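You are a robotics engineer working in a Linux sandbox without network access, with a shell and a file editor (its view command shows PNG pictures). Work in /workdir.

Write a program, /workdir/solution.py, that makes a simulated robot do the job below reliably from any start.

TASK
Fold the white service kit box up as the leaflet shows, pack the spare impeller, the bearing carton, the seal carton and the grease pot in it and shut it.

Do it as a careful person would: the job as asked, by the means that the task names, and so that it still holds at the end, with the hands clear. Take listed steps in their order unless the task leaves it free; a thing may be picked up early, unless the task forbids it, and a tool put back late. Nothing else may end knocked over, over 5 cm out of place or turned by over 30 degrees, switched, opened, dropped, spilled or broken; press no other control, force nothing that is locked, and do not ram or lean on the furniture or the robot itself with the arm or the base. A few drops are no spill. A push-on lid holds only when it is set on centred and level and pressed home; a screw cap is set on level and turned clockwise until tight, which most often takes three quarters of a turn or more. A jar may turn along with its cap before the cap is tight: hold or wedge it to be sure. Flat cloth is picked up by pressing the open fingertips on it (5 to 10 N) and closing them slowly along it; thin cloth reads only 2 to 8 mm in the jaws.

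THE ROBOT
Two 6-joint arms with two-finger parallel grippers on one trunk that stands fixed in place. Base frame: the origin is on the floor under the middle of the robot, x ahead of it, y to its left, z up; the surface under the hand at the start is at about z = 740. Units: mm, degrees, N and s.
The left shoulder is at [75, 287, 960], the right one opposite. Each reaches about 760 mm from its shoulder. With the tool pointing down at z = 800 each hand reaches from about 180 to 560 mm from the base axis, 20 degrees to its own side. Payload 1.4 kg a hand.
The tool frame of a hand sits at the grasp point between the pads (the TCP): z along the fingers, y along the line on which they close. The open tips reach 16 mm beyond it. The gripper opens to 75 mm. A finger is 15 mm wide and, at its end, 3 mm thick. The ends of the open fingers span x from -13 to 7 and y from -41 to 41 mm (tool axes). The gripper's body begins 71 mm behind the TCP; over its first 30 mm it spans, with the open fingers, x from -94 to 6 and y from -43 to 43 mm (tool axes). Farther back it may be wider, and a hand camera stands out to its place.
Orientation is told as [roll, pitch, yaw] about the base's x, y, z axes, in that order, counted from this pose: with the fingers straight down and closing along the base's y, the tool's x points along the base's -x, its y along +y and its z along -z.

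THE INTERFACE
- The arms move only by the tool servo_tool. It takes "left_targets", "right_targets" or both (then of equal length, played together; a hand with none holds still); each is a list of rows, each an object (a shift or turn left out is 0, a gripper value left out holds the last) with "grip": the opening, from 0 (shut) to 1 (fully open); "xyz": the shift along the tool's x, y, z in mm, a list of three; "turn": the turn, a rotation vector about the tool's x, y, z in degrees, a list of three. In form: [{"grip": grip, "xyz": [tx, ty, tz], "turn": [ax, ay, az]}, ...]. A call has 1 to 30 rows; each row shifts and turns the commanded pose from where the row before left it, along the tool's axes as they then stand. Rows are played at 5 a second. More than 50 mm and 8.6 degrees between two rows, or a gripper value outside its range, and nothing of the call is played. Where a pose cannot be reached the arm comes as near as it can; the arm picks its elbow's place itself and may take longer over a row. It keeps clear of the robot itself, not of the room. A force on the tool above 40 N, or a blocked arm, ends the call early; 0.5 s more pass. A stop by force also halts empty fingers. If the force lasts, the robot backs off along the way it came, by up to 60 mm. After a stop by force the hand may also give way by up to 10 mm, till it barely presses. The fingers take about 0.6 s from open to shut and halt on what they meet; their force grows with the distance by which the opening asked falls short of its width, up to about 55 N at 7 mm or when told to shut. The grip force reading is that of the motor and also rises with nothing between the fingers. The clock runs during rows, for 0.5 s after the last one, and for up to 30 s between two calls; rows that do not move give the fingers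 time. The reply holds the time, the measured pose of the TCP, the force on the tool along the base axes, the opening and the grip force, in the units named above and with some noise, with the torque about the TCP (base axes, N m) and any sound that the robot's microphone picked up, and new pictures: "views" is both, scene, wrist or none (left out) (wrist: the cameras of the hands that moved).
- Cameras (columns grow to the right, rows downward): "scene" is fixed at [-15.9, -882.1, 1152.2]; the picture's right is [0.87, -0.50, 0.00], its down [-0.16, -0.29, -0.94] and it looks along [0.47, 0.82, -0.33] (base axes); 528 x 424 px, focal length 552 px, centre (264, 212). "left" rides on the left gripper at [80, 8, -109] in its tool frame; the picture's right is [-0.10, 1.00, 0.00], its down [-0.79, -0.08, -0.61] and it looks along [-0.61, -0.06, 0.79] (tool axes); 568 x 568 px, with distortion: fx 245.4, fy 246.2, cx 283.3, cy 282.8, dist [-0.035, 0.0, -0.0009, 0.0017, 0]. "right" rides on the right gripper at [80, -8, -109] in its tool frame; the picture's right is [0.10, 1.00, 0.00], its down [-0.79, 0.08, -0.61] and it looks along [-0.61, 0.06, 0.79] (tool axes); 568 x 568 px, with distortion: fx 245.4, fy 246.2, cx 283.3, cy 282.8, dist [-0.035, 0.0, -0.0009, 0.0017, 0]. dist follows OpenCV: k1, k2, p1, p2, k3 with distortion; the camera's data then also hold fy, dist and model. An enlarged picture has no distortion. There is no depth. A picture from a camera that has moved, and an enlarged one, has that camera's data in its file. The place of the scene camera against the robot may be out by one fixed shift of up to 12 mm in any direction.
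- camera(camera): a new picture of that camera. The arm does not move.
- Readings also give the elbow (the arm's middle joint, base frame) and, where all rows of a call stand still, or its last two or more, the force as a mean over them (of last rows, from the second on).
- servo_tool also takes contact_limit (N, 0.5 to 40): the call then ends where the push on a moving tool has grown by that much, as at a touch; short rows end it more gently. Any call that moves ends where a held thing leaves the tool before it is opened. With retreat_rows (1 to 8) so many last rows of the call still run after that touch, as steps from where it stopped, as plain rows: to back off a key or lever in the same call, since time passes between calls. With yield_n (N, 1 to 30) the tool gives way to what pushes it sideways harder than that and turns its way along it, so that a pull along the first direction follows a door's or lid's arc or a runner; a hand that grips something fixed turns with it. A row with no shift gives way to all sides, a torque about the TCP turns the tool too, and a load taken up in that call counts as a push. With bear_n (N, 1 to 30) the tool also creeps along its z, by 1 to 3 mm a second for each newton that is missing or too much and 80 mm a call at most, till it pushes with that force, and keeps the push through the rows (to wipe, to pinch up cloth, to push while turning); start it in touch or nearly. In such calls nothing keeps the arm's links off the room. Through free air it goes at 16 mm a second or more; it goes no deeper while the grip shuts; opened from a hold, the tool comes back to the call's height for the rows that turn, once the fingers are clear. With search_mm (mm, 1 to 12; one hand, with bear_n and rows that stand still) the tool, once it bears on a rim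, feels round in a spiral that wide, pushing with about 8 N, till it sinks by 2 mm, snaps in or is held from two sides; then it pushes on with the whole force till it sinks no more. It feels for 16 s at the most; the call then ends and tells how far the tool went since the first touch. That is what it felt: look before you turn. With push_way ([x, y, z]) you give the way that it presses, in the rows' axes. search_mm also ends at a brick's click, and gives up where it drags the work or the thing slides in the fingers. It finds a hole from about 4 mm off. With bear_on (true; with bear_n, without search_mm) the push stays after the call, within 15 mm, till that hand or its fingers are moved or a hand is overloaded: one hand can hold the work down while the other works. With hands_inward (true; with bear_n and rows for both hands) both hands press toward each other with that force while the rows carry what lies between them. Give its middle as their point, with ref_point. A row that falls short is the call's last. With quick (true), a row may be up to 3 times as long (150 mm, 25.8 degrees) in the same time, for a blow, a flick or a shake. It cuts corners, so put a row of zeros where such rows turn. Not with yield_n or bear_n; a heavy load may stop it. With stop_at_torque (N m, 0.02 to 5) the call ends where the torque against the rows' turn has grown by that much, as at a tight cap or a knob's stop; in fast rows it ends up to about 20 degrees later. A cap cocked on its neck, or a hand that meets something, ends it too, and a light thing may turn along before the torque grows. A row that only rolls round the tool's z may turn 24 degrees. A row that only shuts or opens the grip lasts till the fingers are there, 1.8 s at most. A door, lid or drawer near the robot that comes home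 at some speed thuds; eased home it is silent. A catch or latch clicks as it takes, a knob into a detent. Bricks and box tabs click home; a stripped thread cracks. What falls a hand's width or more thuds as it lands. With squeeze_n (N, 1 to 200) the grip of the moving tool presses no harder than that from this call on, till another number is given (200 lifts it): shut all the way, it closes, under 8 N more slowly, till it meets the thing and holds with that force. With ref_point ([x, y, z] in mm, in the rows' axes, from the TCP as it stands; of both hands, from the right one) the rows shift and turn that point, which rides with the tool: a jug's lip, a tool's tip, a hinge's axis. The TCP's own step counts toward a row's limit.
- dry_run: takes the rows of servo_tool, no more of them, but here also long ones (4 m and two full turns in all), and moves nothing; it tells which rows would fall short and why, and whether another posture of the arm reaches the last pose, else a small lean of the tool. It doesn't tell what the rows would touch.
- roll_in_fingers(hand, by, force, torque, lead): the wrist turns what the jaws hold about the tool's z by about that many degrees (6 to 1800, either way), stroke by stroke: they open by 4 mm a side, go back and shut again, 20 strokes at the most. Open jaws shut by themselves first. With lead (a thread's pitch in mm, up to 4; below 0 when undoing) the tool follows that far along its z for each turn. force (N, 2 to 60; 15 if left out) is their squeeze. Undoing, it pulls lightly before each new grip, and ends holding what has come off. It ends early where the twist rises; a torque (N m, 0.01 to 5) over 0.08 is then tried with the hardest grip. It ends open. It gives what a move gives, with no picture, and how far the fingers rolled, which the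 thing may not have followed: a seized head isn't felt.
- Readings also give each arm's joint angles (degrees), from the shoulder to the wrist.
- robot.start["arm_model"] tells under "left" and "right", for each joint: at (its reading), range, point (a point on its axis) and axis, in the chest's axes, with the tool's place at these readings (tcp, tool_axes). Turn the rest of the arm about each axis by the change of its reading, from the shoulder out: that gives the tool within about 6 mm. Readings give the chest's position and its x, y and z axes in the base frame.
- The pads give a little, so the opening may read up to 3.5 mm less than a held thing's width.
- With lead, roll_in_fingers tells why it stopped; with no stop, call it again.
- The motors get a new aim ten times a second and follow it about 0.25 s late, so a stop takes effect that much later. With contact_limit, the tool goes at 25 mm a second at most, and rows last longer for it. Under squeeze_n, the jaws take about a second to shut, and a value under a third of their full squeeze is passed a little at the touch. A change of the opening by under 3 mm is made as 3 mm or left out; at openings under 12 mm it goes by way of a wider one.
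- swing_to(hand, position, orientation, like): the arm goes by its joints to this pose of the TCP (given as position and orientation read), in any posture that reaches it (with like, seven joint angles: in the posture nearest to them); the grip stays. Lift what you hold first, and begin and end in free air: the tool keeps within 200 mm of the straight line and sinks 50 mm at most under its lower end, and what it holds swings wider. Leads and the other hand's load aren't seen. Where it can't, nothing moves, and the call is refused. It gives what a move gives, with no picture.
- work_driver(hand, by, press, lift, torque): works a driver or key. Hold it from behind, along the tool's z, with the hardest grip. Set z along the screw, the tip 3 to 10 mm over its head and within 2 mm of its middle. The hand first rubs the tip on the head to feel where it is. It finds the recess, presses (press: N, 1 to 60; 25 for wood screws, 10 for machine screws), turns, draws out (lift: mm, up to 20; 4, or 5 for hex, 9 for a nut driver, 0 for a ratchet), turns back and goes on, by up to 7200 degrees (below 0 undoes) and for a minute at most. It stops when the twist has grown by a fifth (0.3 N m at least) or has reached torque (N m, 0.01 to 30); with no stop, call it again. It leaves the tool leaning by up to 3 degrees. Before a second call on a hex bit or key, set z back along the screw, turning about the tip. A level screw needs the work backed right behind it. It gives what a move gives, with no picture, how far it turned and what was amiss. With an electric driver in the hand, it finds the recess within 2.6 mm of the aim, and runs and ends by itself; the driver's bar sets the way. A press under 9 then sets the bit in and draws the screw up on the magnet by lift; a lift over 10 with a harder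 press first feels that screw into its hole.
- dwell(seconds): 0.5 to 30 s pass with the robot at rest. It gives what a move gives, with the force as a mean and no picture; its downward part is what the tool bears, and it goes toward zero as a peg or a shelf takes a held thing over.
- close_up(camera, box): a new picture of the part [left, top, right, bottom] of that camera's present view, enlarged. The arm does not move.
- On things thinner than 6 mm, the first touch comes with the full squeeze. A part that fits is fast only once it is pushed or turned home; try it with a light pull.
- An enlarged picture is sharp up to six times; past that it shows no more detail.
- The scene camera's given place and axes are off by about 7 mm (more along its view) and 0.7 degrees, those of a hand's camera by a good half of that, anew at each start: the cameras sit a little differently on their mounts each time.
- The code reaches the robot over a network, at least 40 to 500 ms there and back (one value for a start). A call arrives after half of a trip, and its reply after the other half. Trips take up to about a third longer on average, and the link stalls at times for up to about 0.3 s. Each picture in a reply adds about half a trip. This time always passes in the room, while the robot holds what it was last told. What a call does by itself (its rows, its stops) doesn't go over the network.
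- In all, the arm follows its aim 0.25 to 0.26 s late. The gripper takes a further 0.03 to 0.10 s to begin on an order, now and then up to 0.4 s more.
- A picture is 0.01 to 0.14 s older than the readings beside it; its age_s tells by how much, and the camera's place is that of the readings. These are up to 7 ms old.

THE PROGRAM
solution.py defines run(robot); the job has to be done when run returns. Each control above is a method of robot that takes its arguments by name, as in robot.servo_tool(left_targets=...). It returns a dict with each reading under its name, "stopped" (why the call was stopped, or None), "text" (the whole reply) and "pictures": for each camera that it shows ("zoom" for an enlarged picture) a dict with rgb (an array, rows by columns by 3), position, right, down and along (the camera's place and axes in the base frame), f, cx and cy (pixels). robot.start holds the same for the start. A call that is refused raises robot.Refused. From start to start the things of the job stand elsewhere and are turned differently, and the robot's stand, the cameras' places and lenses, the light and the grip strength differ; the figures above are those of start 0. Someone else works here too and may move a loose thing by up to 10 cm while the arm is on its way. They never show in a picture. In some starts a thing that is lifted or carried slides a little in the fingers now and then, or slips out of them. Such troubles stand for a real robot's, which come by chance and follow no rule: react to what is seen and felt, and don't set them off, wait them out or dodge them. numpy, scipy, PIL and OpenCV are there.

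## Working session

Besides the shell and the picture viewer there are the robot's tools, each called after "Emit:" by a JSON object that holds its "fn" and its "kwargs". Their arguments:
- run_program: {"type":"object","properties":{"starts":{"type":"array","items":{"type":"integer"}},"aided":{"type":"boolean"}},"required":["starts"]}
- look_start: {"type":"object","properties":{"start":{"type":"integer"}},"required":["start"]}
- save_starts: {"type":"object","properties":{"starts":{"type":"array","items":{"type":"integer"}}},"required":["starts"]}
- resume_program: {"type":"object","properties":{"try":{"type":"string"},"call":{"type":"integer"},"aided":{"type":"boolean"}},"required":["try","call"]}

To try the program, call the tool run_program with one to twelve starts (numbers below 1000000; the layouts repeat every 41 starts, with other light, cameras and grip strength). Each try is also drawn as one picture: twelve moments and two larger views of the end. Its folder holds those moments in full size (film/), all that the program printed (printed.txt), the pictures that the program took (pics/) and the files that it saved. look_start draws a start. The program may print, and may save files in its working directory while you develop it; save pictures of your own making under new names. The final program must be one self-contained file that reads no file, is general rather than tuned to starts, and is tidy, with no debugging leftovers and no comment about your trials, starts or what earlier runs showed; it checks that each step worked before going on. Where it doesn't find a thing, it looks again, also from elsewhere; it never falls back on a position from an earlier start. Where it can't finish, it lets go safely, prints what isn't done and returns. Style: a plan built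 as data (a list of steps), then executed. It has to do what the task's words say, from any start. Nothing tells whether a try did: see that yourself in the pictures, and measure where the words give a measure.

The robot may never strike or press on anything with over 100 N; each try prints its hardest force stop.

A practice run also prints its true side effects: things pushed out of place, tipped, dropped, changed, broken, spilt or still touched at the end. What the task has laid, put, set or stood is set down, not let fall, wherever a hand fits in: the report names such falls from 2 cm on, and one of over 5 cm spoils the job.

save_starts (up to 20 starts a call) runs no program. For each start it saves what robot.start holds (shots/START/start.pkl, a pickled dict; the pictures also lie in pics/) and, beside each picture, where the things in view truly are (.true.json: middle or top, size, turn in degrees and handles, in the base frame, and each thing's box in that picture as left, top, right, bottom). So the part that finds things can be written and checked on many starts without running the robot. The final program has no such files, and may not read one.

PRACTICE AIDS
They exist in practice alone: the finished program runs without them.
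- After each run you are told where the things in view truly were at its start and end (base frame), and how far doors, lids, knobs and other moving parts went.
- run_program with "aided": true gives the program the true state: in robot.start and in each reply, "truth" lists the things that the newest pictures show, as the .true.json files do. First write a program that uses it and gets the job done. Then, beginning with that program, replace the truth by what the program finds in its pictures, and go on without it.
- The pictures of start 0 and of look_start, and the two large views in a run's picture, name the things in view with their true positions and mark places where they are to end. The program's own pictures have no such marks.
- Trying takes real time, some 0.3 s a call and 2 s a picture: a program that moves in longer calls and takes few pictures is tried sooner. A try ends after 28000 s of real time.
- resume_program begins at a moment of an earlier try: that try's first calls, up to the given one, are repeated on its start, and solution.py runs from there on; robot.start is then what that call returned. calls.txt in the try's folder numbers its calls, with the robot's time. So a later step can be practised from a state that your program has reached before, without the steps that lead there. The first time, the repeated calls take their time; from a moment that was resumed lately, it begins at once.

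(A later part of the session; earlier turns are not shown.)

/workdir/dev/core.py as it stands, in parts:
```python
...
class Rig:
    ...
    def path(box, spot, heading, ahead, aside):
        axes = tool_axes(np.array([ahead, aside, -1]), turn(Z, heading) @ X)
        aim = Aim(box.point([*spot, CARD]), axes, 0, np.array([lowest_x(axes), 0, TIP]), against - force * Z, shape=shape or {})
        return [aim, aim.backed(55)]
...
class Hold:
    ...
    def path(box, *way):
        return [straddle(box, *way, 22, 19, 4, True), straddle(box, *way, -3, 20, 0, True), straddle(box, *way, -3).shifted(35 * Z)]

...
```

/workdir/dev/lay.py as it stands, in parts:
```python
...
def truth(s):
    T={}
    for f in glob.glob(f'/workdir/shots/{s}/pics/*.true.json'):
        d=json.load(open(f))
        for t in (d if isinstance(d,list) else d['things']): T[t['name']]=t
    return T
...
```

View /workdir/view/a.png

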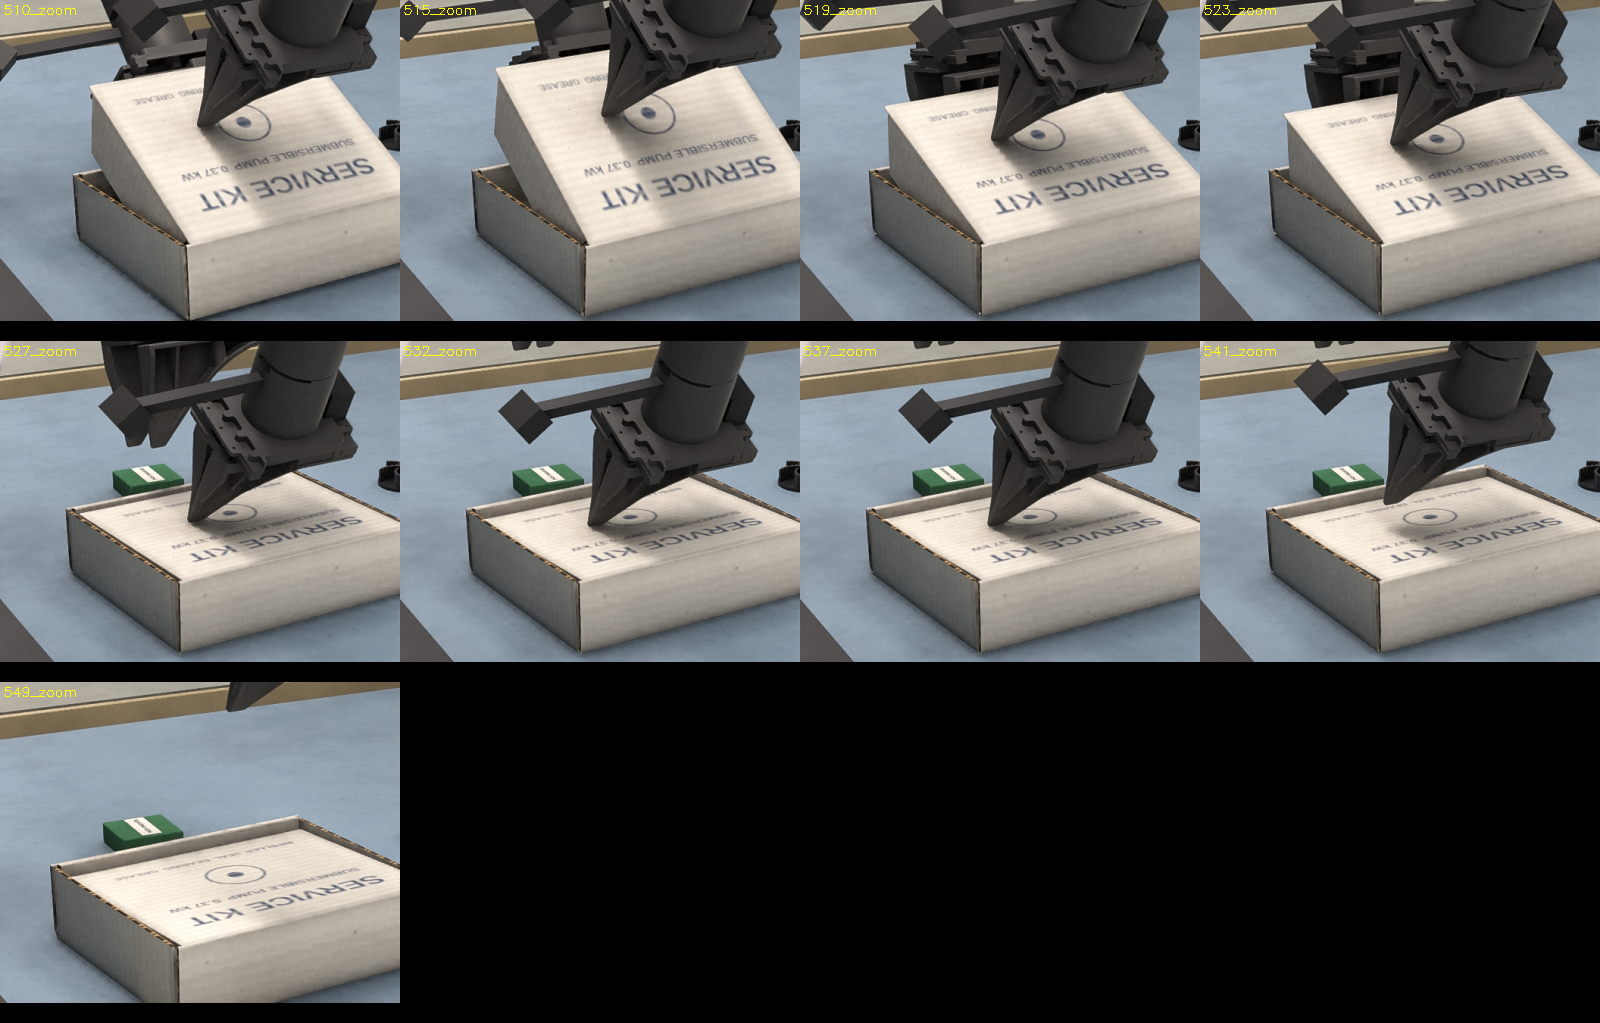

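```bash
cd /workdir; cat src/p2_sight.py; cat dev/build.py dev/lay.py; ls shots/0 shots/0/pics
```

```text
# --------------------------------------------------------------------------- seeing

def rim_samples():
    """Points along the panels' rims: place, outward normal, panel and whether the rim is cut."""
    rims = []
    for i, panel in enumerate(PANELS):
        for k, (a, b) in enumerate(zip(panel.corners, np.roll(panel.corners, -1, 0))):
            rims.append((a, b, panel.normals[k], i, k not in panel.creases))
    for s in (-1, 1):
        rims.append(([36 * s, -79, CARD / 2], [70 * s, -79, CARD / 2], -Y, 0, True))
    samples = []
    for a, b, normal, i, cut in rims:
        a, b = np.array(a, float), np.array(b, float)
        count = int((norm(b - a) - 3) / 5)
        for t in (np.arange(count) + 0.8) / (count + 0.6):
            p = a + (b - a) * t
            on_tab = PANELS[i].name == "inner wall" and p[1] < -192 and 33 < abs(p[0]) < 73
            if not on_tab:
                samples.append((p, normal, i, cut))
    return [np.array(column) for column in zip(*samples)]


def lineage():
    """For each panel, the creases that move it."""
    table = np.zeros((len(PANELS), len(PANELS)), bool)
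    for i, panel in enumerate(PANELS[1:], 1):
        table[i] = table[INDEX[panel.parent]]
        table[i, i] = True
    return table


RIM, RIM_NORMAL, RIM_PANEL, RIM_CUT = rim_samples()
MOVED_BY = lineage()


class View:
    """A picture with its camera's place."""

    def __init__(self, picture):
        self.rgb = np.asarray(picture["rgb"], np.float32)
        self.eye = np.array(picture["position"], float)
        self.axes = np.c_[picture["right"], picture["down"], picture["along"]]
        self.focal = np.array([picture["f"], picture.get("fy", picture["f"])])
        self.centre = np.array([picture["cx"], picture["cy"]])
        self.dist = picture.get("dist", [0] * 5)
        self.size = np.array(self.rgb.shape[1::-1])
        self.hidden = None      # capsules of the arms when the picture was taken

    def project(self, points):
        d = (points - self.eye) @ self.axes
        x, y = np.moveaxis(d[..., :2] / np.maximum(d[..., 2:], 1), -1, 0)
        k1, k2, p1, p2, _ = self.dist
        rr = np.minimum(x * x + y * y, 4)
        gain = 1 + k1 * rr + k2 * rr * rr
        bent = [x * gain + 2 * p1 * x * y + p2 * (rr + 2 * x * x), y * gain + p1 * (rr + 2 * y * y) + 2 * p2 * x * y]
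        return np.stack(bent, -1) * self.focal + self.centre

    def rays(self, pixels):
        matrix = np.array([[self.focal[0], 0, self.centre[0]], [0, self.focal[1], self.centre[1]], [0, 0, 1]])
        xy = cv2.undistortPoints(np.array(pixels, float).reshape(-1, 1, 2), matrix, np.array(self.dist, float))[:, 0]
        return np.c_[xy, np.ones(len(xy))] @ self.axes.T

    def on_level(self, pixels, z):
        rays = self.rays(pixels)
        return self.eye + rays * ((z - self.eye[2]) / rays[:, 2:])

    def shows(self, points, border=0):
        d, pixels = points - self.eye, self.project(points)
        ahead = d @ self.axes[:, 2] > np.maximum(20, 0.5 * norm(d))
        return ahead & (pixels > border).all(-1) & (pixels < self.size - 1 - border).all(-1)

    def behind_arm(self, points, spare=4):
        segments, radii = self.hidden
        ends = np.stack([self.eye + unit(points - self.eye) * 35, points], 1)
        return (segment_gaps(ends[:, None], segments) < radii + spare).any(1)


def visible_rims(view, box):
    """The rim points that should show as a step from bright card to something darker."""
    turns = box.turns[RIM_PANEL]
    points = np.einsum("nij,nj->ni", turns, RIM) + box.shifts[RIM_PANEL]
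    out, up = np.einsum("nij,nj->ni", turns, RIM_NORMAL), turns[:, :, 2]
    sight = unit(view.eye - points)
    facing = (sight * up).sum(1)
    points = points + up * np.sign(facing)[:, None] * CARD / 2
    distance = norm(view.eye - points)
    seen = view.shows(points, 8) & (abs(facing) > 0.17)
    seen &= box.first_hit(view.eye, points - 2 * out) > 1 - 2 / distance
    dark_edge = RIM_CUT & ((sight * out).sum(1) * CARD * view.focal[0] / distance > 0.9)
    beyond = points + 3.5 * unit(out - sight * (sight * out).sum(1)[:, None])
    seen &= dark_edge | np.isinf(box.first_hit(view.eye, beyond)) | (RIM_CUT & (RIM_PANEL == 0))
    seen[seen] = ~view.behind_arm(points[seen])
    return np.flatnonzero(seen), points[seen], out[seen], cross(up, out)[seen]


def rim_steps(view, points, out, along, reach):
    """Look across each rim for the step: pixel normal, offset of the step and its strength."""
    pixels = view.project(points)
    tangent = unit(view.project(points + along) - pixels)
    normal = tangent[:, ::-1] * [1, -1]
    normal *= np.sign(((view.project(points + out) - pixels) * normal).sum(1))[:, None]
    if not hasattr(view, "red"):
        view.red = gaussian_filter(view.rgb[..., 0], 0.6)
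        view.bright = max(np.percentile(view.red, 97), 120)
    span = int(np.ceil(reach.max())) + 2
    offsets = np.arange(-2 * span, 2 * span + 1) / 2
    spots = pixels[:, None] + normal[:, None] * offsets[None, :, None]
    red = map_coordinates(view.red, [spots[..., 1], spots[..., 0]], order=1, mode="nearest")
    inner, offsets = red[:, :-4], offsets[2:-2]
    step = (inner - red[:, 4:]) / (inner + 20) * (inner > 0.55 * view.bright)
    best = (np.minimum(step, 0.3 + 0.1 * step) * np.exp(-(offsets / reach[:, None]) ** 2)
            * (abs(offsets) <= reach[:, None])).argmax(1)
    rows = np.arange(len(best))
    for _ in range(2):
        best = np.clip(best, 1, len(offsets) - 2)
        best = best - 1 + np.stack([step[rows, best + k] for k in (-1, 0, 1)]).argmax(0)
    best = np.clip(best, 1, len(offsets) - 2)
    a, b, c = (step[rows, best + k] for k in (-1, 0, 1))
    return normal, offsets[best] + np.clip(0.25 * (a - c) / (a - 2 * b + c - 1e-6), -0.5, 0.5), b


ARM_SPREAD = [0.6, 0.7, 0.8, 1.8, 1.5, 2.8,     # joint offsets, degrees
              2, 2, 2, 0.6, 1.2,                # shift and tilt of the shoulder
              3, 3, 3.5, 0.3, 0.3, 0.3]         # shift and turn of the camera on its mount
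SLOT = {"left": slice(0, 17), "right": slice(17, 34), "scene": slice(34, 40)}
PLACE, ANGLES = slice(40, 43), slice(43, 43 + len(PANELS))
SILHOUETTE_TIP = np.array([3.7, FULL_OPENING / 2 + 2.5, TIP])


class Belief:
    """A Kalman filter over the errors of the arms and cameras and the state of the box."""

    def __init__(self):
        self.x = np.zeros(ANGLES.stop)
        self.cov = np.diag(np.r_[ARM_SPREAD * 2, [9] * 3, [0.7] * 3, [8, 8, 3], [0.03] * len(PANELS)] ** 2)

    @property
    def box(self):
        return Box(self.x[PLACE], self.x[ANGLES])

    def loosen(self, index, value, spread):
        if value is not None:
            self.x[index] = value
        self.cov[index, :] = self.cov[:, index] = 0
        self.cov[index, index] = spread ** 2

    def expect(self, name, angle, spread):
        self.loosen(ANGLES.start + INDEX[name], angle, spread)

    def nudged(self, shift, yaw):
        """The box may have slid by about this much."""
        self.cov[PLACE, PLACE] += np.diag([shift, shift, yaw]) ** 2

    def true_pose(self, hand, q, x=None):
        """Where the tool is when the links stand at the angles q, offsets aside."""
        errors = (self.x if x is None else x)[SLOT[hand]]
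        p, axes = chain(hand, q + errors[:6])[:2]
        tilt = spin([*errors[9:11], 0])
        return shoulder(hand) + errors[6:9] + tilt @ (p - shoulder(hand)), tilt @ axes

    def link_angles(self, hand, p, axes):
        """The inverse of true_pose."""
        errors = self.x[SLOT[hand]]
        tilt = spin([*errors[9:11], 0]).T
        return joints_for(hand, shoulder(hand) + tilt @ (p - shoulder(hand) - errors[6:9]), tilt @ axes) - errors[:6]

    def camera(self, name, q, mount, x):
        """A camera's true place and axes; mount is its stated pose on the tool or in the room."""
        errors = x[SLOT[name]][-6:]
        p, axes = (np.zeros(3), np.eye(3)) if name == "scene" else self.true_pose(name, q, x)
        return p + axes @ (mount[0] + errors[:3]), axes @ spin(errors[3:]) @ mount[1]

    def absorb(self, jacobian, prior, change, information):
        """Take in a fit whose parameters had this prior covariance and moved by `change`."""
        gain = self.cov @ jacobian.T
        self.x += gain @ np.linalg.solve(prior, change)
        self.cov -= gain @ np.linalg.solve(np.eye(len(prior)) + information @ prior, information) @ gain.T
        self.cov = (self.cov + self.cov.T) / 2

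    def see_fingers(self, hand, view, mount):
        """The two open fingertips in the hand's own picture tell how its camera sits."""
        dark = cv2.morphologyEx((view.rgb.max(2) < 100).astype(np.uint8), cv2.MORPH_OPEN, np.ones((5, 5)))
        labels = cv2.connectedComponents(dark)[1]
        local = View.__new__(View)
        local.__dict__ = dict(view.__dict__)

        def pixels(x):
            errors = x[SLOT[hand]][-6:]
            local.eye, local.axes = mount[0] + errors[:3], spin(errors[3:]) @ mount[1]
            return local.project(SILHOUETTE_TIP * [[1, -1, 1], [1, 1, 1]]).ravel()

        found, middle = [], view.size[0] // 2
        for half, left in ((labels[:, :middle], 0), (labels[:, middle:], middle)):
            root = half[-5][half[-5] > 0]
            if not len(root):
                return False
            rows, columns = np.nonzero(half == np.bincount(root).argmax())
            found += [columns[rows <= rows.min() + 4].mean() + left, rows.min() - 0.5]
        miss = found - pixels(self.x)
        jacobian = np.array([pixels(self.x + 0.01 * e) - pixels(self.x) for e in np.eye(len(self.x))]).T * 100
        total = jacobian @ self.cov @ jacobian.T + np.eye(4) * 1.5 ** 2
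        if miss @ np.linalg.solve(total, miss) > 25:
            return False
        gain = self.cov @ jacobian.T @ np.linalg.inv(total)
        self.x += gain @ miss
        self.cov -= gain @ jacobian @ self.cov
        return True

    def see_box(self, name, view, q, mount, sweep=()):
        """Fit the box's rims to a picture; returns, by panel, the rim points looked for and found."""
        eye, axes = self.camera(name, q, mount, self.x)
        jacobian = np.zeros((9 + len(PANELS), len(self.x)))
        jacobian[6:, PLACE.start:] = np.eye(3 + len(PANELS))
        for i in range(SLOT[name].start, SLOT[name].stop):
            moved = self.camera(name, q, mount, self.x + 0.01 * np.eye(len(self.x))[i])
            jacobian[:6, i] = np.r_[moved[0] - eye, rotvec(moved[1] @ axes.T)] * 100
        noise = np.r_[[0.5] * 3, [0.12] * 3, [0.02] * 3, [0.02] * len(PANELS)] ** 2
        prior = jacobian @ self.cov @ jacobian.T + np.diag(noise)
        start = np.r_[np.zeros(6), self.x[PLACE.start:]]
        y, spread, inverse = start.copy(), prior, np.linalg.inv(prior)
        view.eye, view.axes = eye, axes
        for panel in sweep:
            y[9 + INDEX[panel]] = self.best_angle(view, Box(y[6:9], y[9:]), panel)
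            spread = spread.copy()
            spread[9 + INDEX[panel], 9 + INDEX[panel]] = 9
        for share in (0.3, 0.4, 0.5, 0.6, 1, 1, 1):
            view.eye, view.axes = eye + y[:3], spin(y[3:6]) @ axes
            box = Box(y[6:9], y[9:])
            index, points, out, along = visible_rims(view, box)
            if len(index) < 12:
                return None
            pixels = view.project(points)
            gradient = np.stack([view.project(points + 0.1 * e) - pixels for e in np.eye(3)], -1) * 10
            motion = np.einsum("nij,nkj->nki", gradient, self.rim_motion(view, box, index, points))
            tangent = unit(view.project(points + along) - pixels)
            across = np.einsum("nki,ni->nk", motion, tangent[:, ::-1] * [1, -1])
            doubt = np.sqrt(np.einsum("nk,kl,nl->n", across, spread, across))
            scale = np.maximum(norm(gradient[:, 0]), 1)
            normal, offset, strength = rim_steps(view, points, out, along, np.clip(2.5 * doubt + 1.5 * scale, 3, 45))
            across = np.einsum("nki,ni->nk", motion, normal)
            sigma = scale * np.where(RIM_CUT[index], 0.9, 2.5)
            move = np.zeros(len(y))
            for width in (3, 1.5, 0.8, 0.5, 0.4):
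                miss = (offset - across @ move) / (0.5 * sigma + 0.5 * doubt * max(width - 0.5, 0))
                weight = (strength > 0.1) / sigma ** 2 / (1 + miss ** 2) ** 2
                information = across.T @ (across * weight[:, None])
                move = np.linalg.solve(information + inverse, across.T @ (weight * offset) + inverse @ (start - y))
            y += move
            spread = (1 - share) ** 2 * spread + np.linalg.inv(information + inverse)
        good = (strength > 0.1) & (abs(offset - across @ move) < 0.9 * sigma)
        view.marks = points, good
        if good.sum() < max(12, 0.4 * len(good)):
            return None
        self.absorb(jacobian, prior, y - start, information)
        panels = RIM_PANEL[index]
        return {panel.name: ((panels == i).sum(), good[panels == i].sum()) for i, panel in enumerate(PANELS)}

    @staticmethod
    def rim_motion(view, box, index, points):
        """How rim points move against the camera with each parameter of the fit."""
        count, degree = len(points), np.pi / 180
        hinges = np.array([box.point(panel.hinge, panel.name) for panel in PANELS])
        axes = np.array([box.way(panel.axis, panel.name) for panel in PANELS])
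        return np.concatenate([
            np.broadcast_to(-np.eye(3), (count, 3, 3)),
            -cross(np.eye(3)[None], (points - view.eye)[:, None]) * degree,
            np.broadcast_to(np.eye(3)[:2], (count, 2, 3)),
            cross(Z, points - box.origin)[:, None] * degree,
            cross(axes[None], points[:, None] - hinges) * degree * MOVED_BY[RIM_PANEL[index]][..., None]], 1)

    @staticmethod
    def best_angle(view, box, panel):
        """Search a crease's whole range for the angle at which the most rim shows."""
        angles, scores = np.arange(0, 131, 2.5), []
        for angle in angles:
            index, points, out, along = visible_rims(view, box.folded({panel: angle}))
            mine = MOVED_BY[RIM_PANEL[index], INDEX[panel]] & RIM_CUT[index]
            score = 0
            if mine.any():
                reach = np.maximum(2, 2.2 * view.focal[0] / norm(points[mine] - view.eye))
                _, offset, strength = rim_steps(view, points[mine], out[mine], along[mine], reach)
                score = ((strength > 0.1) * (1 - 0.3 * abs(offset) / reach) - 0.35).sum()
            scores.append(score)
        return angles[np.argmax(scores)] if max(scores) > 3 else box.angle(panel)
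import glob,sys
def source(): return ''.join(open(f).read() for f in sorted(glob.glob('/workdir/src/p*.py')))
if __name__=='__main__':
    open('/workdir/dev/core.py','w').write(source())
import sys; sys.path.insert(0,'/workdir/dev')
from lib import *
import json,glob
def truth(s):
    T={}
    for f in glob.glob(f'/workdir/shots/{s}/pics/*.true.json'):
        d=json.load(open(f))
        for t in (d if isinstance(d,list) else d['things']): T[t['name']]=t
    return T
def ortho(pics,x0=0,x1=900,y0=-650,y1=650,px=3,z=740):
    xs=np.arange(x1,x0,-px); ys=np.arange(y1,y0,-px); P=np.stack([*np.meshgrid(xs,ys,indexing='ij'),np.full((len(xs),len(ys)),z)],-1).astype(float)
    out=np.zeros((len(xs),len(ys),3),np.uint8)
    for pic in pics:
        u=proj(pic,P).astype(np.float32); d=P-pic['position']; ok=(d@pic['along']>np.linalg.norm(d,axis=-1)*.5)&(u.min(-1)>0)&(u[...,0]<pic['rgb'].shape[1]-1)&(u[...,1]<pic['rgb'].shape[0]-1)
        im=cv2.remap(np.asarray(pic['rgb'],np.uint8),u[...,0],u[...,1],cv2.INTER_LINEAR); ok&=(im.max(-1)>75)|(out.max(-1)==0); out[ok]=im[ok]
    return out
if __name__=='__main__':
    for s in range(40):
        T=truth(s); b=T.get('white service kit box')
        if not b: print(s,'no box'); continue
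        R=rot(Z,b['yaw']); c=np.array(b['centre']); o=''
        for n,t in sorted(T.items()):
            if not n.startswith('white') and 'centre' in t: o+=f" {n[:4]}{(R.T@(np.array(t['centre'])-c))[:2].round().astype(int).tolist()}"
        print(s,c[:2],b['yaw']%360,'robot',(R.T@-c)[:2].round(),o.replace(', ',','))
    ims=[]
    for s in (0,2,5,7,9,11):
        st=pickle.load(open(f'/workdir/shots/{s}/start.pkl','rb')); im=ortho([st['pictures'][k] for k in ('scene','left','right')]).copy()
        for x in range(100,900,100): cv2.line(im,(0,(900-x)//3),(8,(900-x)//3),(255,255,0))
        cv2.putText(im,str(s),(12,20),0,.6,(255,255,0)); ims.append(im[...,::-1])
    cv2.imwrite('/workdir/view/a.png',np.vstack([np.hstack(ims[:3]),np.hstack(ims[3:])]))
shots/0:
pics
start.pkl

shots/0/pics:
000_left.json
000_left.png
000_left.true.json
000_right.json
000_right.png
000_right.true.json
000_scene.json
000_scene.png
000_scene.true.json
```

```bash
cd /workdir; python3 - <<'E'
import sys; sys.path.insert(0,'dev')
from lay import *
for s in range(40):
    T=truth(s); b=T.get('white service kit box'); o=''
    for n,t in sorted(T.items()):
        if not n.startswith('white') and 'centre' in t: o+=f" {n[:3]}{t['centre'][0]:.0f},{t['centre'][1]:.0f}"
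    print(s,'%d,%d,%d'%(*b['centre'][:2],b['yaw']%360) if b else None,o)
E
python3 dev/lay.py >/dev/null
```

```text
0 428,18,185  bea424,270 gre302,-366 sea508,-498 spa639,179
1 303,37,160  bea402,371 gre491,-368 sea394,-254 spa312,327
2 347,-36,356  bea529,403 gre576,-304 sea370,-483 spa278,384
3 457,82,128  bea406,441 gre629,-109 sea560,-317 spa501,423
4 507,15,339  bea444,457 gre479,-410 sea395,-246 spa630,474
5 434,-55,181  bea301,314 gre529,-462 sea235,-425 spa476,215
6 405,146,161  bea663,285 gre435,-305 sea286,-243 spa472,438
7 400,70,209  bea685,239 gre580,-478 sea596,-380 spa371,379
8 479,188,182  bea635,452 gre584,-229 sea363,-293 spa293,406
9 279,80,161  bea294,429 gre458,-271 sea505,-390 spa522,451
10 537,98,190  bea607,359 gre481,-371 sea410,-272 spa498,389
11 368,-59,167  bea398,228 gre454,-420 sea252,-504 spa573,204
12 493,14,175  bea490,362 gre706,-292 sea587,-373 spa663,334
13 442,-117,173  bea645,295 gre685,-310 sea534,-567 spa489,325
14 460,13,191  bea620,283 gre341,-362 sea593,-372 spa481,412
15 496,25,146  bea376,387 gre551,-245 sea672,-128 spa652,462
16 463,70,191  bea442,455 gre690,-157 sea660,-323 spa576,346
17 495,155,165  bea459,466 gre405,-334 sea783,-175 spa669,476
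18 482,8,181  bea502,305 gre475,-528 sea605,-459 spa295,215
19 507,74,189  bea683,306 gre607,-314 sea603,-396 spa546,373
20 311,-22,183  bea393,259 gre295,-496 sea593,-341 spa272,350
21 455,115,178  bea411,358 gre430,-341 sea414,-418 spa594,342
22 435,94,147  bea343,387 gre606,-367 sea440,-268 spa540,331
23 520,30,4  bea453,406 gre369,-182 sea585,-280 spa552,481
24 445,14,195  bea431,265 gre669,-517 sea671,-366 spa597,208
25 447,-72,179  bea430,305 gre676,-432 sea478,-496 spa555,248
26 460,41,174  bea259,420 gre389,-386 sea663,-337 spa427,385
27 363,-40,149  bea326,264 gre546,-217 sea560,-447 spa333,351
28 422,-38,176  bea458,341 gre649,-327 sea446,-508 spa314,265
29 434,29,15  bea308,416 gre429,-305 sea618,-248 spa613,423
30 425,-117,5  bea613,284 gre506,-391 sea614,-419 spa514,319
31 380,-19,160  bea339,342 gre450,-475 sea533,-446 spa527,243
32 359,-86,10  bea475,395 gre283,-484 sea357,-470 spa505,233
33 507,124,161  bea322,339 gre479,-430 sea513,-251 spa503,443
34 416,52,143  bea214,363 gre567,-391 sea358,-358 spa481,323
35 405,153,142  bea447,399 gre513,-141 sea352,-220 spa560,427
36 502,-59,149  bea461,240 gre663,-317 sea645,-524 spa641,172
37 316,30,190  bea312,330 gre247,-363 sea378,-448 spa550,205
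38 391,-161,349  bea282,250 gre544,-425 sea412,-440 spa382,307
39 362,41,175  bea623,296 gre486,-484 sea351,-364 spa386,339
```

View /workdir/view/a.png

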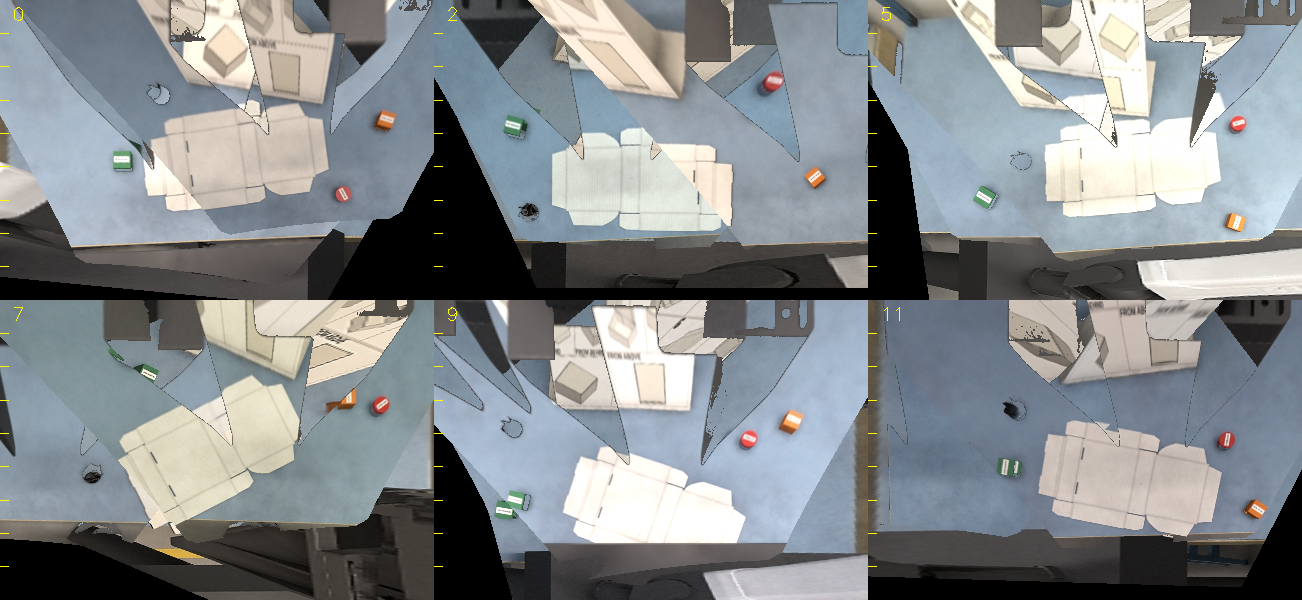

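```bash
cd /workdir; ls; ls dev src
```

```text
dev
geo.py
pics
runs
shots
solution.py
src
start0
view
dev:
__pycache__
ba.pkl
ba.py
blk.py
build.py
c1.py
c2.py
c3.py
cal.py
cal2.pkl
cal2.py
cal3.py
cal4.py
cal5.py
cal6.py
ck
col.py
col2.pkl
col2.py
col3.py
core.py
dv.py
e1.py
e10.py
e11.py
e12.py
e13.py
e14.py
e15.py
e2.py
e3.py
e4.py
e5.py
e6.py
e7.py
e8.py
e9.py
ex.py
kin.py
lay.py
lg
lib.py
lp
ls
mont.py
off.py
old_crimp.py
old_p4.py
old_raise_back.py
old_sweep.py
plot.py
pp.py
raw.py
s1.py
s2.py
s3.py
t1.py
t10.py
t11.py
t12.py
t13.py
t14.py
t15.py
t16.py
t17.py
t18.py
t2.py
t3.py
t4.py
t5.py
t6.py
t7.py
t8.py
t9.py

src:
p1_geometry.py
p2_sight.py
p3_motion.py
p4_folding.py
```

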